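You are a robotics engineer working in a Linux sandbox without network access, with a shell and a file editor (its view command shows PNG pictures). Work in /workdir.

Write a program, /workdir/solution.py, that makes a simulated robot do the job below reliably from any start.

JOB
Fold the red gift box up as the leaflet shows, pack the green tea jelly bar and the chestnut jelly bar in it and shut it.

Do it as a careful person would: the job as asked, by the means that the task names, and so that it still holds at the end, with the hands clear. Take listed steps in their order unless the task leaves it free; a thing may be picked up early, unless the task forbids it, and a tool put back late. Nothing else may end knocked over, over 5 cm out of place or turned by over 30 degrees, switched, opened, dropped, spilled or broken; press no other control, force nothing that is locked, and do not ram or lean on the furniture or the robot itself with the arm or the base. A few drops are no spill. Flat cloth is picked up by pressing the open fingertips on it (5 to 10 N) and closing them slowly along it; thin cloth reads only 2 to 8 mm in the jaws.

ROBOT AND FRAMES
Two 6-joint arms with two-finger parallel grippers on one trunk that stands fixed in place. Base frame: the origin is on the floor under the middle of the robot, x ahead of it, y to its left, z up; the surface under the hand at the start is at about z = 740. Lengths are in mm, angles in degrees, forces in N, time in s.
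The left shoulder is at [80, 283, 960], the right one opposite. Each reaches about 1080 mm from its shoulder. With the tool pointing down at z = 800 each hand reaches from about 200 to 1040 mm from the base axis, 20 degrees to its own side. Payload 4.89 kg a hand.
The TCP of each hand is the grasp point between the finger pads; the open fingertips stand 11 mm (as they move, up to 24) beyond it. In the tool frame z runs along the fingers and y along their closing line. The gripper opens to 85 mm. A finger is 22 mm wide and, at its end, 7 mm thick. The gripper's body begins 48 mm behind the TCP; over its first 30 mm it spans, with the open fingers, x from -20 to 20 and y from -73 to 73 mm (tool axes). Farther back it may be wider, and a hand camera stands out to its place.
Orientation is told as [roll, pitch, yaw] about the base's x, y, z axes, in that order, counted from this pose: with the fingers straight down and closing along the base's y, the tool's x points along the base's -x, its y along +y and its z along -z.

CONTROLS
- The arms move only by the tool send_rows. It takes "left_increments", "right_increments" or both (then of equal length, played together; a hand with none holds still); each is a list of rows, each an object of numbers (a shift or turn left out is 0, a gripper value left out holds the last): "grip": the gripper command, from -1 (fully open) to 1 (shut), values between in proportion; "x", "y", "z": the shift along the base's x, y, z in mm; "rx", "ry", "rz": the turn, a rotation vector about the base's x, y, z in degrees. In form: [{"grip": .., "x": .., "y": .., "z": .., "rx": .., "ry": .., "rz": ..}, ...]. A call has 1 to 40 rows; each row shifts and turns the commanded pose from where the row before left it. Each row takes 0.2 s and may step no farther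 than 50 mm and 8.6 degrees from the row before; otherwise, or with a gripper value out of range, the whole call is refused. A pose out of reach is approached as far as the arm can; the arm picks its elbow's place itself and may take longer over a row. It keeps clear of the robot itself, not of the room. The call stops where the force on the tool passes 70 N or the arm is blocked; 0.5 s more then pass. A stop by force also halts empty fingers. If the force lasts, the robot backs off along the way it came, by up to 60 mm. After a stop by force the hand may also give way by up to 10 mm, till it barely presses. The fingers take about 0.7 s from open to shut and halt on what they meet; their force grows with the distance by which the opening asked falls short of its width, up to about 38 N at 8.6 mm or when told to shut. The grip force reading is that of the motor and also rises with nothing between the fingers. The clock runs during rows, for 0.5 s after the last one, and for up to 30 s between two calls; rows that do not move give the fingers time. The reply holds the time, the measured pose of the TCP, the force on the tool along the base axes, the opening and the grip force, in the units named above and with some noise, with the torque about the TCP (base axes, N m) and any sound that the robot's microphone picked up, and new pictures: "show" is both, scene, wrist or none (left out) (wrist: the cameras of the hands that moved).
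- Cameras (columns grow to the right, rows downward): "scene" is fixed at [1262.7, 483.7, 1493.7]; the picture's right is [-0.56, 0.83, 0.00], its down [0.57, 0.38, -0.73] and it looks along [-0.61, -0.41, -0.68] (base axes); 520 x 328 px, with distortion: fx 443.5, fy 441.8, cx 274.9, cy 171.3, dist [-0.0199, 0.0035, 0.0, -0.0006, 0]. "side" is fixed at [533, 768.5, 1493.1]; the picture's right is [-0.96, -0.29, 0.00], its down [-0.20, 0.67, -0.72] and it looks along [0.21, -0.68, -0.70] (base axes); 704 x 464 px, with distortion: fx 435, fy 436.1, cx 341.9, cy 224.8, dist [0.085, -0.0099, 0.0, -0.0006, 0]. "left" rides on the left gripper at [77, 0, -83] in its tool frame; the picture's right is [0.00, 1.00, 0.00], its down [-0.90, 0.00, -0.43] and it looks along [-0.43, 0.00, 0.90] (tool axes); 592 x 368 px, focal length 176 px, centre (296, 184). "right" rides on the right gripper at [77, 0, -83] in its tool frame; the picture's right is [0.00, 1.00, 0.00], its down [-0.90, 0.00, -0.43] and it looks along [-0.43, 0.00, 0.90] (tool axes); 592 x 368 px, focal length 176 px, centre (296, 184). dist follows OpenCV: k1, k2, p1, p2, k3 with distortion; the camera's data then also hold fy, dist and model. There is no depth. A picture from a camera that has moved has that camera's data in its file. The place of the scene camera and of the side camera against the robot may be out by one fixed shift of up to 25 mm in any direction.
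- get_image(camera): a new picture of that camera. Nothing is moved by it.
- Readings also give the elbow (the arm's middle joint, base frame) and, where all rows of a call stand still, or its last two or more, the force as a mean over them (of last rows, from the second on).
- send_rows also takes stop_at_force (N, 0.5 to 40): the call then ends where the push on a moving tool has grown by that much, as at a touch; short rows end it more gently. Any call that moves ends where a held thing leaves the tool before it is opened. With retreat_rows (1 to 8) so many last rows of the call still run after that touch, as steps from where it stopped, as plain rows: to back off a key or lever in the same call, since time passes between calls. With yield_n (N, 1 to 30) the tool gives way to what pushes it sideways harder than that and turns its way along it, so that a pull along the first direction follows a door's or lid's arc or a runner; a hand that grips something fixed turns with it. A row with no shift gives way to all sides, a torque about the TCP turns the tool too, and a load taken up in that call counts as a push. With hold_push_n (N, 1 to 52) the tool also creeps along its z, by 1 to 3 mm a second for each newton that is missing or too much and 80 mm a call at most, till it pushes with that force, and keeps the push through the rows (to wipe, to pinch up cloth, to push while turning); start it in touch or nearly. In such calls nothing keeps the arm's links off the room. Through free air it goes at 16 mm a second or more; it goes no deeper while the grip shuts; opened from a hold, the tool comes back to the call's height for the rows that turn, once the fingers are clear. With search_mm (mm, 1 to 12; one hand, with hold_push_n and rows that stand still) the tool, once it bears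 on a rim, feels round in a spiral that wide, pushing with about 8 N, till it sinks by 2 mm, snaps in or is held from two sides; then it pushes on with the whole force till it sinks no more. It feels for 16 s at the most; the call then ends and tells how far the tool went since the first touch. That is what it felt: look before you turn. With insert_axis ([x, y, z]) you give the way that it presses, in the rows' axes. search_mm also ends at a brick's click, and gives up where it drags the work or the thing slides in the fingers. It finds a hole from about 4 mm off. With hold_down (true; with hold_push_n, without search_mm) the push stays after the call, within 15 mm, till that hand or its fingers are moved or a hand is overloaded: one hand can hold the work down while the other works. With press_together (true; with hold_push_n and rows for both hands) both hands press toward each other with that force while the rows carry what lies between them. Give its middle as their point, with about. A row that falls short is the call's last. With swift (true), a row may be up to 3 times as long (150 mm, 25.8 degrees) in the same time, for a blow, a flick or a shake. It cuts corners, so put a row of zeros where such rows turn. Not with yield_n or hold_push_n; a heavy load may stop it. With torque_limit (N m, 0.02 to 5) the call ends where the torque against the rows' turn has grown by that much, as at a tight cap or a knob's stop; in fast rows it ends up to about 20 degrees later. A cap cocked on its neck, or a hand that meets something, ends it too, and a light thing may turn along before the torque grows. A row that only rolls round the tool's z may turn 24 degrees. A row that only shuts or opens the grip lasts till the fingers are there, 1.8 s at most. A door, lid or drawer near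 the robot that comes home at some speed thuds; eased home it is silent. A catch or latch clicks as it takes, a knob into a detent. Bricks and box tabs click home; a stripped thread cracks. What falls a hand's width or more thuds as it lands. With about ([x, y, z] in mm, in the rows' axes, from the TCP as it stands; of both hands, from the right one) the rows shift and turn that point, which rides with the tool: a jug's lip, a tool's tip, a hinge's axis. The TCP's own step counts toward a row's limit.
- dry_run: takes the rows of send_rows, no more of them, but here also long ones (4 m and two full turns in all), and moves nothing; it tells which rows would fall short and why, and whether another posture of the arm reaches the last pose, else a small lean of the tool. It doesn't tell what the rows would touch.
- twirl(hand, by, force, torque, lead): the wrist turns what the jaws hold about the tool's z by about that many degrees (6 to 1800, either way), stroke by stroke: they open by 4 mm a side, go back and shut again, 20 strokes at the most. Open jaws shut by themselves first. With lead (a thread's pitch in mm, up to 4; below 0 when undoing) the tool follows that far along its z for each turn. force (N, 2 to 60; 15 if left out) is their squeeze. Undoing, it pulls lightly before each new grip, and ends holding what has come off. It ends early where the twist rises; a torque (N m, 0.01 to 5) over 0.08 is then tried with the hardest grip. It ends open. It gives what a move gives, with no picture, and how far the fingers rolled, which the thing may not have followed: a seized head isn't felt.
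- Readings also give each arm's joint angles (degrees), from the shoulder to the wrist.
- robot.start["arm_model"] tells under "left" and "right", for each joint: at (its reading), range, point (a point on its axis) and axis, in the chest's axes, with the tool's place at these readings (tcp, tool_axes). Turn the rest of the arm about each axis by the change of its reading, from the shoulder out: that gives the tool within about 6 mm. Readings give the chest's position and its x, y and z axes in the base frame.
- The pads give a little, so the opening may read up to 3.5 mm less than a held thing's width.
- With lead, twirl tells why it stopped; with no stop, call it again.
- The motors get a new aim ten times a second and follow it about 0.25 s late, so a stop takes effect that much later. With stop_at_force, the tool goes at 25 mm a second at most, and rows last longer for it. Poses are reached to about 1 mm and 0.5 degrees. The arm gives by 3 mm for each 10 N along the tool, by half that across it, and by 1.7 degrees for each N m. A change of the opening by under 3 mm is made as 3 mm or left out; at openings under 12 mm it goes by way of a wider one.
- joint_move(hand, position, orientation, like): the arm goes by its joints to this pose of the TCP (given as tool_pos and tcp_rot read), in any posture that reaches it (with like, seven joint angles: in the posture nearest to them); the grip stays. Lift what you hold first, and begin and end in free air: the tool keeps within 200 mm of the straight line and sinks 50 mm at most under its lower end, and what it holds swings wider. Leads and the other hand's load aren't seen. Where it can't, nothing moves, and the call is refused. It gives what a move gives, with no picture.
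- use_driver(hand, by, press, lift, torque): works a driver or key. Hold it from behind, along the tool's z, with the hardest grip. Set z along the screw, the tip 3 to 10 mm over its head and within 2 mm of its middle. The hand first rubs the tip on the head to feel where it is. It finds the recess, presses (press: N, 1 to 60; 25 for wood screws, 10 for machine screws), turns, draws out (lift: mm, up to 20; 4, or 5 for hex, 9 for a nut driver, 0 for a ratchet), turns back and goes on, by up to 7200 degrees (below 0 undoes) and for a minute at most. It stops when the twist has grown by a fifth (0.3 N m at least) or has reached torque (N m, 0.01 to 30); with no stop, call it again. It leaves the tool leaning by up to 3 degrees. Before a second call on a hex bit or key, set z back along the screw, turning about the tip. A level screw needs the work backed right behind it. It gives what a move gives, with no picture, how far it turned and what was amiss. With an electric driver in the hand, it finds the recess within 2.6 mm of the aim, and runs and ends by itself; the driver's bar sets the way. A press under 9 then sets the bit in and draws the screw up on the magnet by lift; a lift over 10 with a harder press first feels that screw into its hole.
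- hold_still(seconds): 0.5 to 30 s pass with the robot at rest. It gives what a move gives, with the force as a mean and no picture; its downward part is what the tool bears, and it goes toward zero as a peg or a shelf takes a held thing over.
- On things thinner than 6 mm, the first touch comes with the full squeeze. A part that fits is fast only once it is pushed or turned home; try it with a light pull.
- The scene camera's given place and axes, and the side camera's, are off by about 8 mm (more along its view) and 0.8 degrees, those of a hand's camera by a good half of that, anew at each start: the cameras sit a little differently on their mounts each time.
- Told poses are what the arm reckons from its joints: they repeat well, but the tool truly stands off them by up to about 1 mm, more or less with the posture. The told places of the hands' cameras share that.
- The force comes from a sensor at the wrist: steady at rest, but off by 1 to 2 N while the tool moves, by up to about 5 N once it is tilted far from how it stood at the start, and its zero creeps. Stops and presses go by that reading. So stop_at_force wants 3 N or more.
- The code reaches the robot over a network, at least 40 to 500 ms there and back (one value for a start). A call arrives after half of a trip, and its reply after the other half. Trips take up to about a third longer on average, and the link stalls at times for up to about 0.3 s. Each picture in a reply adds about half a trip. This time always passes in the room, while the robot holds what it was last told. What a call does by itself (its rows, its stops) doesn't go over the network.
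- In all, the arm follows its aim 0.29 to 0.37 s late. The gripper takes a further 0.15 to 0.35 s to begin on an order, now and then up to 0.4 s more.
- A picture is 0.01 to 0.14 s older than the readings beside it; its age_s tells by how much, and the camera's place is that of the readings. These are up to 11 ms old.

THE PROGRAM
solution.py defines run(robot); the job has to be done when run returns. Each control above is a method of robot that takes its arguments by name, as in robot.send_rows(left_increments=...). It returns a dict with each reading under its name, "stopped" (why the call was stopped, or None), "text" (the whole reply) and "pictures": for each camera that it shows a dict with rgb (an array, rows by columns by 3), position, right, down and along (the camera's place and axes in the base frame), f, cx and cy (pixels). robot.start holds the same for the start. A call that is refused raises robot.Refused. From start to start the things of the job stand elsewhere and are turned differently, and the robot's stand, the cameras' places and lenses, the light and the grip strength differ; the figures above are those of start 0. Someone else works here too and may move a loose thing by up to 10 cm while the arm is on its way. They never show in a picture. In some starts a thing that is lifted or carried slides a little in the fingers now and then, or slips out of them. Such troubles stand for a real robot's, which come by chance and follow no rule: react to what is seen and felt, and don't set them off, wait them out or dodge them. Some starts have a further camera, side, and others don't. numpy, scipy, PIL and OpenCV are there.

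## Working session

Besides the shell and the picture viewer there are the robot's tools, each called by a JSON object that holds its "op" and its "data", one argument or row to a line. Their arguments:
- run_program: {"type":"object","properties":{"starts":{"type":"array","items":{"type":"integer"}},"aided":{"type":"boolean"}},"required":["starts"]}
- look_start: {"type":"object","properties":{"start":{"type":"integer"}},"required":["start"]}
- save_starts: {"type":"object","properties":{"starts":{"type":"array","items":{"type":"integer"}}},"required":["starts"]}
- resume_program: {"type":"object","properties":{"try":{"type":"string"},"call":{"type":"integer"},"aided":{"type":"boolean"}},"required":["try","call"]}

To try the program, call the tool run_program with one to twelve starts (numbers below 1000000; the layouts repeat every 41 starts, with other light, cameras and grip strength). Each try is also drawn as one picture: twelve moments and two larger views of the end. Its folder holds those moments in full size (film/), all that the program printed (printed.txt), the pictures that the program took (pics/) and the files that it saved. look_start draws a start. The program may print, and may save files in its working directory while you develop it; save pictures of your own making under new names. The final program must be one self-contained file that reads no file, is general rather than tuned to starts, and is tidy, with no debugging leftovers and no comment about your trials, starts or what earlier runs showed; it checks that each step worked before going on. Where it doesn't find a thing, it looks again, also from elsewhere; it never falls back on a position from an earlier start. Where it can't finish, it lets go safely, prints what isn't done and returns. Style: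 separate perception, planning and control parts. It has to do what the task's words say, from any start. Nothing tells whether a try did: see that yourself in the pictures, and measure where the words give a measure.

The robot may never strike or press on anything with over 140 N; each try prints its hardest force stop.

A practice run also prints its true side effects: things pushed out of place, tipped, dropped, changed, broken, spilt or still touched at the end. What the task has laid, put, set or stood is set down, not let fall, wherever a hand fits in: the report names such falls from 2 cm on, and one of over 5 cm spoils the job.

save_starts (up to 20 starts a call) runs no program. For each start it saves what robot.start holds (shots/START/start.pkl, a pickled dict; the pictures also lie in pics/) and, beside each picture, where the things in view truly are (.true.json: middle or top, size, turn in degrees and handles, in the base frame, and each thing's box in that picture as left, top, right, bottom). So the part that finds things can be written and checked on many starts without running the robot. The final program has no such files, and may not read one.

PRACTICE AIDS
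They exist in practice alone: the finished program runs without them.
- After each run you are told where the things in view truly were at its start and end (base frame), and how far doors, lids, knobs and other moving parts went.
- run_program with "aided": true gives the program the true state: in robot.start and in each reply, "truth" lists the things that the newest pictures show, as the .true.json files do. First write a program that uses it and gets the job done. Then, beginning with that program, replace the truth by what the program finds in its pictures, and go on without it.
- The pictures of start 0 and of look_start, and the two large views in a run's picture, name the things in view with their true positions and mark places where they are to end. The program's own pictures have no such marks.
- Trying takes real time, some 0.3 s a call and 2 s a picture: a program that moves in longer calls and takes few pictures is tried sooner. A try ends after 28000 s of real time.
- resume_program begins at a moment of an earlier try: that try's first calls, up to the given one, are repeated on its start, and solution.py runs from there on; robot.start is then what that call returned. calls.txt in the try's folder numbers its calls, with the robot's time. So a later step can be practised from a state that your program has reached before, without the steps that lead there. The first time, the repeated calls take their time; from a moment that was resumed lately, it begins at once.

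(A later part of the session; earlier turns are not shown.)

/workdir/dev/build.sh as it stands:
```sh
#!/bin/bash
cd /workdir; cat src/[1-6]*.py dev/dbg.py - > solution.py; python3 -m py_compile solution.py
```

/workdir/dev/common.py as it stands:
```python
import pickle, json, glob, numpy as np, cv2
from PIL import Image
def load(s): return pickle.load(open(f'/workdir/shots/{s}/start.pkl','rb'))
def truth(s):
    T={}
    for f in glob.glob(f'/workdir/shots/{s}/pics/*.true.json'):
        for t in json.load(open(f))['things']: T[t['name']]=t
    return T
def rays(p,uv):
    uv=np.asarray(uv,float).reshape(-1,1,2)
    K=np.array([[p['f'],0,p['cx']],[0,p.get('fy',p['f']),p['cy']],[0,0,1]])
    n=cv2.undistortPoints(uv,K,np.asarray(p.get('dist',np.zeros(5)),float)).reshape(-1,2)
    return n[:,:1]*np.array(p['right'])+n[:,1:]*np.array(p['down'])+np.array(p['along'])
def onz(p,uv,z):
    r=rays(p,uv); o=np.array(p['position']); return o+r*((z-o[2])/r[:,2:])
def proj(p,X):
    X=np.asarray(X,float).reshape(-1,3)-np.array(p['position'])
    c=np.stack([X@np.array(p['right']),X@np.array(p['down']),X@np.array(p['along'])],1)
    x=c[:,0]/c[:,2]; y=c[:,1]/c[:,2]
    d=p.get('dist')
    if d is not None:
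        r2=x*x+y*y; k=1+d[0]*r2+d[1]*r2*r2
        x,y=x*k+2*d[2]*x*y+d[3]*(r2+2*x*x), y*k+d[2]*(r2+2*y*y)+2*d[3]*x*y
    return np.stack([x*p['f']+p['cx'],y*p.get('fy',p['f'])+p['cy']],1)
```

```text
truly, parts that move: red gift box right back ear turns from 90 (shut) to 0 (open) degrees: 0 at the start, -33.9 to 90.1 on the way, 89.6 at the end; red gift box right lid wing turns from 90 (shut) to 0 (open) degrees: 0 at the start, 0 to 90.4 on the way, 88 at the end; red gift box right side turns from 90 (shut) to 0 (open) degrees: -0 at the start, -0 to 89.3 on the way, 89.3 at the end; red gift box back wall turns from 90 (shut) to 0 (open) degrees: -0 at the start, -0.1 to 90.5 on the way, 87.7 at the end; red gift box right front ear turns from 90 (shut) to 0 (open) degrees: -0 at the start, -32.2 to 102.5 on the way, 89.6 at the end; red gift box lid turns from 90 (shut) to 0 (open) degrees: 0 at the start, -1.2 to 92.6 on the way, 92.6 at the end; red gift box lid flap turns from 90 (shut) to 0 (open) degrees: -0 at the start, -0 to 107.4 on the way, 87.2 at the end; red gift box left lid wing turns from 90 (shut) to 0 (open) degrees: 0 at the start, 0 to 88 on the way, 88 at the end
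The box is folded, both bars are in it and the lid is shut.

start 3006: the program ran to its end; ended at 661 s after 298 calls; force stops 0; side effects: none; picture: runs/071_start3006/film.png
truly, at the start (base frame, mm): red gift box middle [805.0, -89.0, 741.0], turned -6.0 degrees; green tea jelly bar middle [847.0, 365.0, 751.0], turned -87.0 degrees; red gift box inside top [805.0, -88.0, 742.0], turned -6.0 degrees; chestnut jelly bar middle [743.0, -345.0, 751.0], turned 71.0 degrees; red gift box left front ear middle [680.0, -169.0, 741.0], turned to -0.0 degrees (shut 90.0, open 0.0); red gift box left side middle [688.0, -78.0, 741.0], turned to -0.0 degrees (shut 90.0, open 0.0); red gift box inner wall middle [790.0, -236.0, 741.0], turned to -0.0 degrees (shut 90.0, open 0.0); red gift box wall top middle [793.0, -208.0, 741.0], turned to -0.0 degrees (shut 90.0, open 0.0); red gift box front wall middle [796.0, -180.0, 741.0], turned to -0.0 degrees (shut 90.0, open 0.0); red gift box left lid wing middle [716.0, 101.0, 741.0], turned to 0.0 degrees (shut 90.0, open 0.0); red gift box left back ear middle [697.0, 12.0, 741.0], turned to 0.0 degrees (shut 90.0, open 0.0); red gift box right front ear middle [912.0, -192.0, 741.0], turned to -0.0 degrees (shut 90.0, open 0.0); red gift box back wall middle [814.0, 1.0, 741.0], turned to -0.0 degrees (shut 90.0, open 0.0); red gift box right side middle [921.0, -101.0, 741.0], turned to -0.0 degrees (shut 90.0, open 0.0); red gift box lid flap middle [830.0, 170.0, 741.0], turned to -0.0 degrees (shut 90.0, open 0.0); red gift box lid middle [822.0, 88.0, 741.0], turned to 0.0 degrees (shut 90.0, open 0.0)
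truly, at the end (base frame, mm): red gift box middle [562.0, -1.0, 741.0], turned -92.0 degrees; green tea jelly bar middle [565.0, 34.0, 753.0], turned -92.0 degrees; red gift box inside top [563.0, -1.0, 742.0], turned -92.0 degrees; chestnut jelly bar middle [563.0, -37.0, 753.0], turned 87.0 degrees; red gift box right back ear middle [621.0, -67.0, 767.0], turned to 89.6 degrees (shut 90.0, open 0.0); red gift box left back ear middle [627.0, 60.0, 767.0], turned to 89.6 degrees (shut 90.0, open 0.0); red gift box left lid wing middle [568.0, 87.0, 773.0], turned to 88.0 degrees (shut 90.0, open 0.0); red gift box right lid wing middle [560.0, -89.0, 773.0], turned to 88.0 degrees (shut 90.0, open 0.0); red gift box left side middle [566.0, 90.0, 767.0], turned to 89.2 degrees (shut 90.0, open 0.0); red gift box right side middle [558.0, -92.0, 767.0], turned to 89.2 degrees (shut 90.0, open 0.0); red gift box lid middle [567.0, -1.0, 793.0], turned to 92.4 degrees (shut 90.0, open 0.0); red gift box back wall middle [627.0, -4.0, 767.0], turned to 87.7 degrees (shut 90.0, open 0.0)
truly, parts that move: red gift box left front ear turns from 90 (shut) to 0 (open) degrees: -0 at the start, -31.9 to 140.9 on the way, 89.6 at the end; red gift box left side turns from 90 (shut) to 0 (open) degrees: -0 at the start, -0 to 91 on the way, 89.2 at the end; red gift box inner wall turns from 90 (shut) to 0 (open) degrees: -0 at the start, -0 to 124.3 on the way, 91.6 at the end; red gift box wall top turns from 90 (shut) to 0 (open) degrees: -0 at the start, -0 to 88.5 on the way, 87.6 at the end; red gift box front wall turns from 90 (shut) to 0 (open) degrees: -0 at the start, -0.1 to 90.5 on the way, 89.5 at the end; red gift box left lid wing turns from 90 (shut)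 to 0 (open) degrees: 0 at the start, 0 to 88 on the way, 88 at the end; red gift box left back ear turns from 90 (shut) to 0 (open) degrees: 0 at the start, -32.2 to 90.1 on the way, 89.6 at the end; red gift box right front ear turns from 90 (shut) to 0 (open) degrees: -0 at the start, -32.3 to 168.7 on the way, 89.6 at the end
The box is folded, both bars are in it and the lid is shut.

start 3007: the program ran to its end; ended at 661 s after 313 calls; force stops 0; side effects: none; picture: runs/071_start3007/film.png
truly, at the start (base frame, mm): red gift box middle [749.0, 112.0, 741.0], turned -171.0 degrees; green tea jelly bar middle [803.0, 362.0, 751.0], turned 135.0 degrees; red gift box inside top [749.0, 110.0, 742.0], turned -171.0 degrees; chestnut jelly bar middle [779.0, -350.0, 751.0], turned 103.0 degrees; red gift box inner wall middle [725.0, 257.0, 741.0], turned to -0.0 degrees (shut 90.0, open 0.0); red gift box right lid wing middle [672.0, -84.0, 741.0], turned to 0.0 degrees (shut 90.0, open 0.0); red gift box wall top middle [729.0, 229.0, 741.0], turned to -0.0 degrees (shut 90.0, open 0.0); red gift box lid flap middle [791.0, -146.0, 741.0], turned to -0.0 degrees (shut 90.0, open 0.0); red gift box front wall middle [734.0, 201.0, 741.0], turned to -0.0 degrees (shut 90.0, open 0.0); red gift box right front ear middle [619.0, 183.0, 741.0], turned to -0.0 degrees (shut 90.0, open 0.0); red gift box lid middle [778.0, -64.0, 741.0], turned to 0.0 degrees (shut 90.0, open 0.0); red gift box left front ear middle [849.0, 221.0, 741.0], turned to -0.0 degrees (shut 90.0, open 0.0); red gift box right back ear middle [648.0, 4.0, 741.0], turned to 0.0 degrees (shut 90.0, open 0.0); red gift box right side middle [633.0, 93.0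, 741.0], turned to -0.0 degrees (shut 90.0, open 0.0); red gift box back wall middle [763.0, 22.0, 741.0], turned to -0.0 degrees (shut 90.0, open 0.0); red gift box left lid wing middle [884.0, -50.0, 741.0], turned to 0.0 degrees (shut 90.0, open 0.0)
truly, at the end (base frame, mm): red gift box middle [563.0, -1.0, 741.0], turned -94.0 degrees; green tea jelly bar middle [568.0, 36.0, 753.0], turned 85.0 degrees; red gift box inside top [564.0, -1.0, 742.0], turned -94.0 degrees; chestnut jelly bar middle [562.0, -35.0, 753.0], turned 86.0 degrees; red gift box right back ear middle [621.0, -69.0, 767.0], turned to 89.6 degrees (shut 90.0, open 0.0); red gift box left back ear middle [630.0, 58.0, 767.0], turned to 89.6 degrees (shut 90.0, open 0.0); red gift box left lid wing middle [573.0, 87.0, 772.0], turned to 88.0 degrees (shut 90.0, open 0.0); red gift box left side middle [570.0, 90.0, 767.0], turned to 89.3 degrees (shut 90.0, open 0.0); red gift box right lid wing middle [559.0, -89.0, 772.0], turned to 88.0 degrees (shut 90.0, open 0.0); red gift box right side middle [556.0, -92.0, 767.0], turned to 89.3 degrees (shut 90.0, open 0.0); red gift box lid middle [569.0, -1.0, 792.0], turned to 93.0 degrees (shut 90.0, open 0.0); red gift box back wall middle [629.0, -6.0, 767.0], turned to 87.7 degrees (shut 90.0, open 0.0)
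truly, parts that move: red gift box inner wall turns from 90 (shut) to 0 (open) degrees: -0 at the start, -0 to 124.9 on the way, 91.3 at the end; red gift box right lid wing turns from 90 (shut) to 0 (open) degrees: 0 at the start, 0 to 90.2 on the way, 88 at the end; red gift box wall top turns from 90 (shut) to 0 (open) degrees: -0 at the start, -0 to 89.5 on the way, 87.9 at the end; red gift box lid flap turns from 90 (shut) to 0 (open) degrees: -0 at the start, -0 to 107.9 on the way, 86.9 at the end; red gift box front wall turns from 90 (shut) to 0 (open) degrees: -0 at the start, -0.1 to 90.5 on the way, 89.5 at the end; red gift box right front ear turns from 90 (shut) to 0 (open) degrees: -0 at the start, -32.2 to 140.5 on the way, 89.6 at the end; red gift box lid turns from 90 (shut) to 0 (open) degrees: 0 at the start, -1.6 to 93 on the way, 93 at the end; red gift box left front ear turns from 90 (shut) to 0 (open) degrees: -0 at the start, -32.5 to 139.4 on the way, 89.6 at the end
The box is folded, both bars are in it and the lid is shut.

start 3008: the program ran to its end; ended at 746 s after 366 calls; force stops 0; side effects: none; picture: runs/071_start3008/film.png
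truly, at the start (base frame, mm): red gift box middle [561.0, -88.0, 741.0], turned 115.0 degrees; green tea jelly bar middle [749.0, 269.0, 751.0], turned -110.0 degrees; red gift box inside top [560.0, -88.0, 742.0], turned 115.0 degrees; chestnut jelly bar middle [702.0, -338.0, 751.0], turned -134.0 degrees; red gift box left side middle [611.0, -194.0, 741.0], turned to -0.0 degrees (shut 90.0, open 0.0); red gift box left back ear middle [530.0, -232.0, 741.0], turned to 0.0 degrees (shut 90.0, open 0.0); red gift box left front ear middle [694.0, -154.0, 741.0], turned to -0.0 degrees (shut 90.0, open 0.0); red gift box right front ear middle [594.0, 57.0, 741.0], turned to -0.0 degrees (shut 90.0, open 0.0); red gift box left lid wing middle [443.0, -262.0, 741.0], turned to 0.0 degrees (shut 90.0, open 0.0); red gift box back wall middle [479.0, -127.0, 741.0], turned to -0.0 degrees (shut 90.0, open 0.0); red gift box front wall middle [643.0, -49.0, 741.0], turned to -0.0 degrees (shut 90.0, open 0.0); red gift box inner wall middle [694.0, -25.0, 741.0], turned to -0.0 degrees (shut 90.0, open 0.0); red gift box wall top middle [669.0, -37.0, 741.0], turned to -0.0 degrees (shut 90.0, open 0.0); red gift box right side middle [511.0, 18.0, 741.0], turned to -0.0 degrees (shut 90.0, open 0.0); red gift box lid middle [400.0, -164.0, 741.0], turned to 0.0 degrees (shut 90.0, open 0.0); red gift box lid flap middle [325.0, -199.0, 741.0], turned to 0.0 degrees (shut 90.0, open 0.0)
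truly, at the end (base frame, mm): red gift box middle [571.0, -3.0, 741.0], turned -93.0 degrees; green tea jelly bar middle [577.0, 32.0, 753.0], turned -93.0 degrees; red gift box inside top [572.0, -3.0, 742.0], turned -93.0 degrees; chestnut jelly bar middle [571.0, -37.0, 753.0], turned -92.0 degrees; red gift box right lid wing middle [569.0, -91.0, 772.0], turned to 88.0 degrees (shut 90.0, open 0.0); red gift box left lid wing middle [577.0, 85.0, 772.0], turned to 88.0 degrees (shut 90.0, open 0.0); red gift box right side middle [567.0, -94.0, 767.0], turned to 89.3 degrees (shut 90.0, open 0.0); red gift box left side middle [575.0, 88.0, 767.0], turned to 89.3 degrees (shut 90.0, open 0.0); red gift box right back ear middle [630.0, -70.0, 767.0], turned to 89.6 degrees (shut 90.0, open 0.0); red gift box lid middle [576.0, -3.0, 792.0], turned to 92.9 degrees (shut 90.0, open 0.0); red gift box right front ear middle [506.0, -62.0, 767.0], turned to 89.6 degrees (shut 90.0, open 0.0); red gift box left front ear middle [511.0, 62.0, 767.0], turned to 89.6 degrees (shut 90.0, open 0.0); red gift box left back ear middle [636.0, 57.0, 767.0], turned to 89.6 degrees (shut 90.0, open 0.0); red gift box wall top middle [508.0, 0.0, 793.0], turned to 86.2 degrees (shut 90.0, open 0.0); red gift box back wall middle [636.0, -6.0, 767.0], turned to 87.7 degrees (shut 90.0, open 0.0); red gift box lid flap middle [515.0, -1.0, 769.0], turned to 86.9 degrees (shut 90.0, open 0.0)
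truly, parts that move: red gift box left side turns from 90 (shut) to 0 (open) degrees: -0 at the start, -0 to 89.3 on the way, 89.3 at the end; red gift box left back ear turns from 90 (shut) to 0 (open) degrees: 0 at the start, -35.7 to 90.1 on the way, 89.6 at the end; red gift box left front ear turns from 90 (shut) to 0 (open) degrees: -0 at the start, -32.9 to 140.7 on the way, 89.6 at the end; red gift box right front ear turns from 90 (shut) to 0 (open) degrees: -0 at the start, -33.2 to 142 on the way, 89.6 at the end; red gift box left lid wing turns from 90 (shut) to 0 (open) degrees: 0 at the start, 0 to 88 on the way, 88 at the end; red gift box back wall turns from 90 (shut) to 0 (open) degrees: -0 at the start, -0.1 to 90.5 on the way, 87.7 at the end; red gift box front wall turns from 90 (shut) to 0 (open) degrees: -0 at the start, -0.1 to 90.6 on the way, 89.5 at the end; red gift box inner wall turns from 90 (shut) to 0 (open) degrees: -0 at the start, -0.1 to 124 on the way, 93 at the end
The box is folded, both bars are in it and the lid is shut.

start 3009: the program ran to its end; ended at 993 s after 456 calls; force stops 1, the hardest at 73 N; side effects: none; picture: runs/071_start3009/film.png
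truly, at the start (base frame, mm): red gift box middle [652.0, -103.0, 741.0], turned 175.0 degrees; green tea jelly bar middle [778.0, 272.0, 751.0], turned -6.0 degrees; red gift box inside top [652.0, -104.0, 742.0], turned 175.0 degrees; chestnut jelly bar middle [565.0, -388.0, 753.0], turned -122.0 degrees; red gift box inner wall middle [666.0, 43.0, 741.0], turned to -0.0 degrees (shut 90.0, open 0.0); red gift box lid middle [636.0, -280.0, 741.0], turned to 0.0 degrees (shut 90.0, open 0.0); red gift box lid flap middle [628.0, -363.0, 741.0], turned to -0.1 degrees (shut 90.0, open 0.0); red gift box wall top middle [664.0, 15.0, 741.0], turned to -0.0 degrees (shut 90.0, open 0.0); red gift box right lid wing middle [529.0, -274.0, 741.0], turned to 0.0 degrees (shut 90.0, open 0.0); red gift box front wall middle [661.0, -13.0, 741.0], turned to -0.0 degrees (shut 90.0, open 0.0); red gift box left lid wing middle [742.0, -294.0, 741.0], turned to 0.0 degrees (shut 90.0, open 0.0); red gift box back wall middle [644.0, -194.0, 741.0], turned to -0.0 degrees (shut 90.0, open 0.0); red gift box right front ear middle [545.0, -1.0, 741.0], turned to 0.0 degrees (shut 90.0, open 0.0); red gift box right back ear middle [528.0, -182.0, 741.0], turned to 0.0 degrees (shut 90.0, open 0.0); red gift box left front ear middle [777.0, -23.0, 741.0], turned to -0.0 degrees (shut 90.0, open 0.0); red gift box left back ear middle [760.0, -204.0, 741.0], turned to 0.0 degrees (shut 90.0, open 0.0)
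truly, at the end (base frame, mm): red gift box middle [591.0, 23.0, 741.0], turned -71.0 degrees; green tea jelly bar middle [577.0, 57.0, 753.0], turned 110.0 degrees; red gift box inside top [592.0, 23.0, 742.0], turned -71.0 degrees; chestnut jelly bar middle [599.0, -11.0, 753.0], turned -72.0 degrees; red gift box right lid wing middle [620.0, -60.0, 776.0], turned to 87.8 degrees (shut 90.0, open 0.0); red gift box left lid wing middle [563.0, 107.0, 776.0], turned to 87.8 degrees (shut 90.0, open 0.0); red gift box left back ear middle [627.0, 103.0, 767.0], turned to 93.6 degrees (shut 90.0, open 0.0); red gift box lid middle [596.0, 25.0, 796.0], turned to 89.3 degrees (shut 90.0, open 0.0); red gift box right side middle [620.0, -63.0, 767.0], turned to 88.8 degrees (shut 90.0, open 0.0); red gift box left side middle [561.0, 110.0, 767.0], turned to 88.8 degrees (shut 90.0, open 0.0); red gift box right front ear middle [544.0, -60.0, 767.0], turned to 73.1 degrees (shut 90.0, open 0.0); red gift box back wall middle [653.0, 44.0, 767.0], turned to 88.0 degrees (shut 90.0, open 0.0); red gift box right back ear middle [669.0, -18.0, 767.0], turned to 93.6 degrees (shut 90.0, open 0.0); red gift box lid flap middle [533.0, 3.0, 777.0], turned to 78.8 degrees (shut 90.0, open 0.0); red gift box left front ear middle [503.0, 60.0, 767.0], turned to 73.1 degrees (shut 90.0, open 0.0); red gift box inner wall middle [496.0, -10.0, 772.0], turned to 73.4 degrees (shut 90.0, open 0.0)
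truly, parts that move: red gift box inner wall turns from 90 (shut) to 0 (open) degrees: -0 at the start, -0 to 125.1 on the way, 73.4 at the end; red gift box lid turns from 90 (shut) to 0 (open) degrees: 0 at the start, -1.4 to 90.2 on the way, 89.3 at the end; red gift box lid flap turns from 90 (shut) to 0 (open) degrees: -0.1 at the start, -0.2 to 116.8 on the way, 78.8 at the end; red gift box wall top turns from 90 (shut) to 0 (open) degrees: -0 at the start, -0.3 to 88.6 on the way, 50.6 at the end; red gift box right lid wing turns from 90 (shut) to 0 (open) degrees: 0 at the start, 0 to 90.1 on the way, 87.8 at the end; red gift box front wall turns from 90 (shut) to 0 (open) degrees: -0 at the start, -0.1 to 93.1 on the way, 9.7 at the end; red gift box left lid wing turns from 90 (shut) to 0 (open) degrees: 0 at the start, 0 to 87.9 on the way, 87.8 at the end; red gift box back wall turns from 90 (shut) to 0 (open) degrees: -0 at the start, -1.1 to 92 on the way, 88 at the end
Backing off: the arm met something: stopped in row 5 (right hand): the force on the tool passed its limit at 73 N (the readings are from after the stop); the commanded pose is now the measured one
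Backing off: the bar came down on something
Backing off: the bar came down on something
Could not shut the lid: it did not work in several tries.
Not done: shut the lid.
```

View /workdir/runs/071_start3009/film.png

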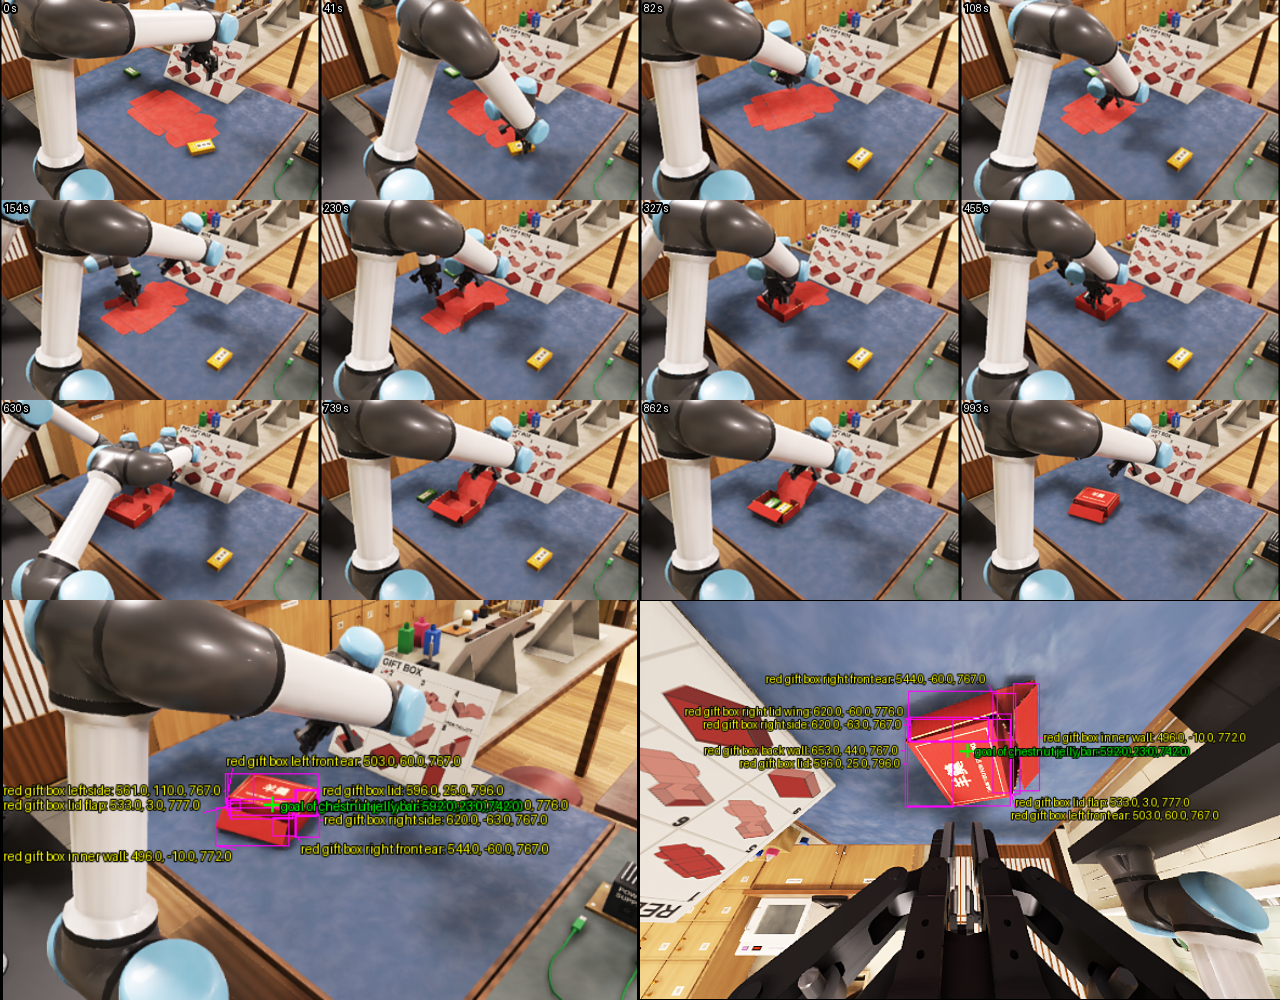

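```bash
cd /workdir; ls runs/071_start3009 runs/071_start3009/film; wc runs/071_start3009/calls.txt; head -5 runs/071_start3009/calls.txt; grep -n -i -E "stop|click|force" runs/071_start3009/calls.txt | head -60 | cut -c1-200; cat dev/lg.sh dev/mk.sh
```

```text
runs/071_start3009:
calls.txt
film
film.png
pics
printed.txt
solution.py

runs/071_start3009/film:
00_0s.png
01_41s.png
02_82s.png
03_108s.png
04_154s.png
05_230s.png
06_327s.png
07_455s.png
08_630s.png
09_739s.png
10_862s.png
11_993s.png
 456 1824 9862 runs/071_start3009/calls.txt
1 1.4 s send_rows
2 3.8 s send_rows
3 4.1 s get_image
4 4.6 s get_image
5 7.3 s send_rows
grep -v get_image runs/$1/log.txt | sed -E 's/ +T .*FW/ FW/; s/(LW|RW)=[0-9.]+ //g; s/ gaps.*//; s/ g0.0\/[0-9.]+//; s/stopped in row ([0-9]+) \(([a-z]+) hand\): the held thing left the tool.*one/LEFT-TOOL \1/' | awk '/^ FW/{print p $0; p=""; next} {if(p)print p; p=$0} END{print p}' | cut -c1-220
#!/bin/bash
# mk.sh [last]  |  mk.sh RUN first [last]
cd /workdir
if [ $# -ge 2 ]; then read n st < runs/$1/state$2.txt; echo "resume $1 at call $n"
printf 'def run(robot):\n    dev_run(robot,"%s",%s,%s,%s)\n' "$st" $2 ${3:-99} $n | dev/build.sh
else printf 'def run(robot):\n    dev_run(robot,last=%s)\n' ${1:-99} | dev/build.sh; fi
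```

```bash
cd /workdir; cat dev/dbg.py dev/build.sh; sed -n 195,400p runs/071_start3009/calls.txt | awk '{printf "%s:%s:%s ", $1,$2,substr($4,1,1)} END{print ""}'; ls runs/071_start3009/pics | grep png | tr '\n' ' '; cat dev/mosaic.py
```

```text
# ---- development only
import pickle,zlib,base64,time
np.set_printoptions(suppress=True,precision=1,linewidth=200)
SH={'left front ear':'LF','right front ear':'RF','left back ear':'LB','right back ear':'RB','left side':'LS','right side':'RS','front wall':'FW','wall top':'WT','inner wall':'IW','back wall':'BW','lid':'LID','flap':'FL','left wing':'LW','right wing':'RW'}
TRUTH={}
LOG=open('log.txt','w')
def take(r):
    t=r.get('truth') or []
    if isinstance(t,dict): t=t.get('things',[])
    for x in t: TRUTH[x['name'].replace('red gift box ','').replace('lid wing','wing').replace('lid flap','flap')]=x
class Spy:
    def __init__(s,robot,n=0): s.r=robot; s.start=robot.start; s.Refused=robot.Refused; s.n=n; s.t=0; take(robot.start)
    def __getattr__(s,name):
        f=getattr(s.r,name)
        def call(**kw):
            r=f(**kw); s.n+=1; take(r); s.t=r.get('clock',s.t)
            if name=='send_rows':
                line=f"{s.n} t={r['clock']}"
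                for h in ('left','right'):
                    if h+'_increments' in kw: line+=f" {h[0]}[{len(kw[h+'_increments'])}] {r[h+'_tool_pos']} F{r[h+'_wrist_force']} g{r[h+'_finger_gap']}/{r[h+'_grip_force']}"
                    else: line+=f" ({h[0]} F{r[h+'_wrist_force']})"
                extra=[l for l in r['text'].split('\n') if not l.startswith(('left_','right_','clock','chest','truth')) and 'joints allow' not in l and l.strip()]
                LOG.write(line+' '+' | '.join(extra)[:260].replace('the force on the tool changed by as much as was asked; the commanded pose now lies on the row\'s line, as far along as the tool got','F')+'\n'); LOG.flush()
                if s.watch: s.show()
            else:
                LOG.write(f"{s.n} {name} {kw if len(str(kw))<80 else ''}\n")
                if name=='get_image': s.pic[kw['camera']]=(s.n,r['pictures'][kw['camera']])
            return r
        return call
    pic={}; watch=None
    def show(s):
        TRUTH.clear()
        for c in s.watch: r=s.r.get_image(camera=c); s.n+=1; take(r)
        b=TRUTH.get('red gift box')
        LOG.write('     T '+' '.join(f"{v}={TRUTH[k]['now']:.1f}" for k,v in SH.items() if k in TRUTH and abs(TRUTH[k]['now'])>1.5)+tab()+(f" {b['centre']} {b['yaw']}" if b else '')+f" gaps {r.get('left_finger_gap')} {r.get('right_finger_gap')}\n")
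def tab():
    if not all(k in TRUTH for k in ('front wall','wall top','inner wall')): return ''
    p=dict(zip(PANELS,box_parts({k:TRUTH[k]['now'] for k in ('front wall','wall top','inner wall')})))['right tab']
    m=(p[0]+p[4])/2; return f" tab y={m[1]:.2f} z={m[2]:.2f}"
def dev_run(robot,state=None,first=0,last=99,call=0,test=None):
    spy=Spy(robot,call); job=Job(spy)
    if state:
        d=pickle.loads(zlib.decompress(base64.b64decode(state)))
        job.eyes.height,job.eyes.mounts,job.folds=d['height'],d['mounts'],d['folds']
        job.box=Frame(*d['box']); job.bars={k:Frame(*v) for k,v in d['bars'].items()}
        job.table=Table(d['corner'],d['free']); job.places=Places(job.table,job.eyes.height)
    box0,bar0=job.eyes.box,job.eyes.bar
    def box(views,frame,folds,unsure=()):
        before=dict(folds); r=box0(views,frame,folds,unsure); b=TRUTH.get('red gift box')
        pickle.dump(dict(pics={v.hand:spy.pic[v.hand][1] for v in views},frame=(frame.origin,frame.yaw),folds=before,unsure=list(unsure),height=job.eyes.height,mounts=job.eyes.mounts,truth=dict(TRUTH)),open(f'look{spy.n:03d}.pkl','wb'))
        line=f"  look{spy.n} "+('none' if r is None else f"{r.origin[:2]} {r.yaw:.1f} a={job.eyes.agreement:.2f}")
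        if r and b: line+=f" err{r.origin[:2]-b['centre'][:2]} {wrap(r.yaw-b['yaw']):.1f}"
        line+=' '+' '.join(f"{SH[k]}={folds.get(k,0):.0f}"+(f"/{TRUTH[k]['now']:.0f}" if k in TRUTH else '') for k in unsure)
        LOG.write(line+'\n'); return r
    def bar(views,colour,*a,**k):
        r=bar0(views,colour,*a,**k); b=TRUTH.get({c:n for n,c in BARS.values()}[colour])
        LOG.write(f"  bar{spy.n} {colour} "+('none' if r is None else f"{r.origin[:2]} {r.yaw:.1f} a={job.eyes.agreement:.2f}")+(f" err{r.origin[:2]-b['centre'][:2]} {wrap(r.yaw-b['yaw'],180):.1f}" if r and b else '')+'\n'); return r
    job.eyes.box,job.eyes.bar=box,bar
    job.spy=spy
    if test and not test(job): LOG.close(); return
    for i,(what,step) in enumerate(job.steps()):
        if not first<=i<=last: continue
        LOG.write(f"== {i} {what} after call {spy.n} t={spy.t}\n")
        if i:
            d=dict(height=job.eyes.height,mounts=job.eyes.mounts,folds=job.folds,box=(job.box.origin,job.box.yaw),bars={k:(v.origin,v.yaw) for k,v in job.bars.items()},corner=job.table.corner,free=job.table.clearance>0)
            open(f'state{i}.txt','w').write(f"{spy.n} "+base64.b64encode(zlib.compress(pickle.dumps(d))).decode())
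        try: step()
        except Failed as e:
            print('FAILED',i,what,e,'call',spy.n); LOG.write(f'FAILED {e}\n'); break
        if i==0: LOG.write(f"  height {job.eyes.height:.1f} near {job.table.near} places {job.places.tray.origin} {job.places.lid.origin} {job.places.shut.origin} {job.eyes.mounts}\n")
    LOG.close()
#!/bin/bash
cd /workdir; cat src/[1-6]*.py dev/dbg.py - > solution.py; python3 -m py_compile solution.py
195:429.0:s 196:430.9:s 197:433.1:s 198:433.4:g 199:436.9:s 200:445.0:s 201:447.9:s 202:452.9:s 203:454.7:s 204:459.4:s 205:464.1:s 206:464.4:g 207:464.8:g 208:468.5:s 209:470.1:s 210:470.4:g 211:472.2:s 212:474.4:s 213:476.2:s 214:478.0:s 215:479.9:s 216:481.5:s 217:481.8:g 218:485.3:s 219:493.5:s 220:496.7:s 221:497.9:s 222:502.0:s 223:506.8:s 224:508.7:s 225:510.3:s 226:512.0:s 227:513.4:s 228:514.8:s 229:517.0:s 230:518.3:s 231:520.2:s 232:522.8:s 233:526.5:s 234:526.8:g 235:527.3:g 236:530.8:s 237:532.4:s 238:532.7:g 239:534.5:s 240:536.7:s 241:538.4:s 242:541.0:s 243:542.9:s 244:544.9:s 245:545.1:g 246:548.1:s 247:550.2:s 248:552.2:s 249:554.5:s 250:556.3:s 251:562.1:s 252:563.6:s 253:566.0:s 254:566.3:g 255:566.8:g 256:569.8:s 257:571.4:s 258:571.7:g 259:573.5:s 260:575.7:s 261:577.6:s 262:579.2:s 263:579.5:g 264:582.5:s 265:584.6:s 266:586.6:s 267:588.9:s 268:590.7:s 269:597.3:s 270:598.9:s 271:601.2:s 272:601.6:g 273:602.0:g 274:604.9:s 275:607.3:s 276:607.6:g 277:609.4:s 278:611.4:s 279:613.4:s 280:615.0:s 281:615.3:g 282:618.9:s 283:621.3:s 284:623.5:s 285:625.5:s 286:627.9:s 287:629.6:s 288:634.0:s 289:635.6:s 290:638.0:s 291:642.7:s 292:643.0:g 293:643.5:g 294:646.2:s 295:647.8:s 296:648.1:g 297:650.0:s 298:652.2:s 299:654.1:s 300:655.7:s 301:656.0:g 302:660.4:s 303:663.9:s 304:672.5:s 305:673.8:s 306:675.6:s 307:677.7:s 308:679.3:s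 309:682.8:s 310:683.1:g 311:683.6:g 312:686.7:s 313:687.0:g 314:687.5:g 315:690.6:s 316:692.5:s 317:692.9:g 318:694.6:s 319:694.9:g 320:696.5:s 321:698.6:s 322:701.5:s 323:707.5:s 324:709.2:s 325:710.6:s 326:712.1:s 327:713.5:s 328:714.9:s 329:718.0:s 330:719.3:s 331:723.1:s 332:726.9:s 333:727.2:g 334:727.6:g 335:731.9:s 336:733.7:s 337:734.0:g 338:738.0:s 339:738.3:g 340:738.8:g 341:743.0:s 342:745.0:s 343:745.4:g 344:747.1:s 345:747.4:g 346:748.9:s 347:751.1:s 348:754.0:s 349:757.4:s 350:760.7:s 351:762.9:s 352:765.0:s 353:767.2:s 354:771.0:s 355:771.2:g 356:771.7:g 357:776.0:s 358:777.7:s 359:778.0:g 360:782.0:s 361:782.3:g 362:782.8:g 363:786.9:s 364:788.9:s 365:789.2:g 366:790.9:s 367:791.2:g 368:792.8:s 369:794.9:s 370:797.7:s 371:803.0:s 372:804.7:s 373:806.1:s 374:809.2:s 375:810.8:s 376:814.7:s 377:818.3:s 378:818.6:g 379:819.1:g 380:822.9:s 381:824.6:s 382:825.0:g 383:828.8:s 384:829.1:g 385:829.6:g 386:833.7:s 387:835.6:s 388:836.0:g 389:837.7:s 390:838.1:g 391:839.6:s 392:841.7:s 393:844.9:s 394:848.3:s 395:851.6:s 396:853.8:s 397:856.0:s 398:857.9:s 399:861.5:s 400:861.8:g 
000_left.png 000_right.png 000_scene.png 000_side.png 003_left.png 004_right.png 007_left.png 008_right.png 011_left.png 012_right.png 020_left.png 021_right.png 025_right.png 027_right.png 040_left.png 041_right.png 044_left.png 045_right.png 054_left.png 055_right.png 058_left.png 059_right.png 068_left.png 069_right.png 073_left.png 079_left.png 095_left.png 096_right.png 100_right.png 106_right.png 117_left.png 118_right.png 122_left.png 127_left.png 138_left.png 139_right.png 142_right.png 148_right.png 159_left.png 160_right.png 163_right.png 168_right.png 221_left.png 222_right.png 225_left.png 226_right.png 229_right.png 237_right.png 246_left.png 247_right.png 250_right.png 258_right.png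 276_left.png 277_right.png 280_left.png 288_left.png 298_left.png 299_right.png 302_right.png 307_right.png 317_left.png 318_right.png 321_right.png 326_right.png 338_left.png 339_right.png 342_right.png 347_right.png 357_left.png 358_right.png 360_left.png 361_right.png 364_left.png 366_left.png 381_left.png 382_right.png 385_left.png 387_left.png 388_right.png 392_left.png 394_left.png 404_left.png 405_right.png 409_left.png 411_left.png 412_right.png 415_right.png 417_right.png 428_left.png 429_right.png 433_right.png 435_left.png 436_right.png 439_right.png 441_right.png 451_left.png 452_right.png 456_right.png 458_left.png 459_right.png 472_left.png 473_right.png 476_left.png 477_right.png 490_left.png 491_right.png 493_left.png 494_right.png 508_left.png 509_right.png from common import *
T=truth(8); c=np.array([569,-59.]); a=np.radians(-91.8)
ex=np.array([np.cos(a),np.sin(a)]); ey=np.array([-ex[1],ex[0]])
S=3
us=np.arange(-160,160,1/S); vs=np.arange(300,-190,-1/S)
U,V=np.meshgrid(us,vs); P=np.concatenate([c+U[...,None]*ex+V[...,None]*ey,np.full(U.shape+(1,),741.6)],-1).reshape(-1,3)
ims=[]
for k in (1,3):
    p=pickle.load(open(f'../runs/004_start8/blank{k}.pkl','rb'))[0]
    uv=proj(p,P).reshape(U.shape+(2,)).astype('f4')-0.5
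    im=cv2.remap(p['rgb'],uv[...,0],uv[...,1],cv2.INTER_CUBIC)
    for u in range(-160,160,20): cv2.putText(im,str(u),((u+160)*S-8,12),0,.35,(255,255,0)); 
    for v in range(-180,300,20): cv2.putText(im,str(v),(0,(300-v)*S+4),0,.35,(255,255,0))
    for u in range(-160,160,10):
        for v in range(-190,300,10): cv2.circle(im,((u+160)*S,(300-v)*S),1,(255,255,0) if u%50==0 or v%50==0 else (0,0,0),-1)
    ims.append(im)
Image.fromarray(np.hstack(ims)).save('m1.png')
```

```bash
cd /workdir; cat > dev/grid.py <<'E'
import sys
from PIL import Image, ImageDraw
run=sys.argv[1]; names=sys.argv[2:]
import glob
ims=[]
for n in names:
    f=glob.glob(f'runs/{run}/pics/{int(n):03d}_*.png')[0]
    im=Image.open(f).convert('RGB').crop((120,10,480,300)); ImageDraw.Draw(im).text((3,3),f.split('/')[-1],fill=(255,255,0)); ims.append(im)
W=4; H=(len(ims)+W-1)//W
o=Image.new('RGB',(W*360,H*290))
for i,im in enumerate(ims): o.paste(im,(i%W*360,i//W*290))
o.save('/tmp/a.png')
E
python dev/grid.py 071_start3009 221 222 225 226 246 247 276 277 298 299 338 339 357 358 381 382; sed -n 150,200p runs/071_start3009/calls.txt | awk '{printf "%s:%s:%s ", $1,$2,substr($4,1,1)} END{print ""}'
```

```text
150:343.9:s 151:345.7:s 152:347.0:s 153:348.4:s 154:350.6:s 155:351.9:s 156:353.3:s 157:354.6:s 158:356.8:s 159:360.6:s 160:362.3:s 161:363.9:s 162:365.6:s 163:367.0:s 164:368.3:s 165:369.9:s 166:371.2:s 167:372.6:s 168:374.0:s 169:376.1:s 170:379.2:s 171:381.0:s 172:382.6:s 173:384.3:s 174:385.7:s 175:387.0:s 176:388.6:s 177:389.9:s 178:391.3:s 179:392.6:s 180:394.8:s 181:396.6:s 182:399.1:s 183:402.7:s 184:403.1:g 185:403.5:g 186:409.2:s 187:409.5:g 188:410.0:g 189:416.0:s 190:419.8:s 191:420.1:g 192:421.9:s 193:424.1:s 194:425.9:s 195:429.0:s 196:430.9:s 197:433.1:s 198:433.4:g 199:436.9:s 200:445.0:s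 
```

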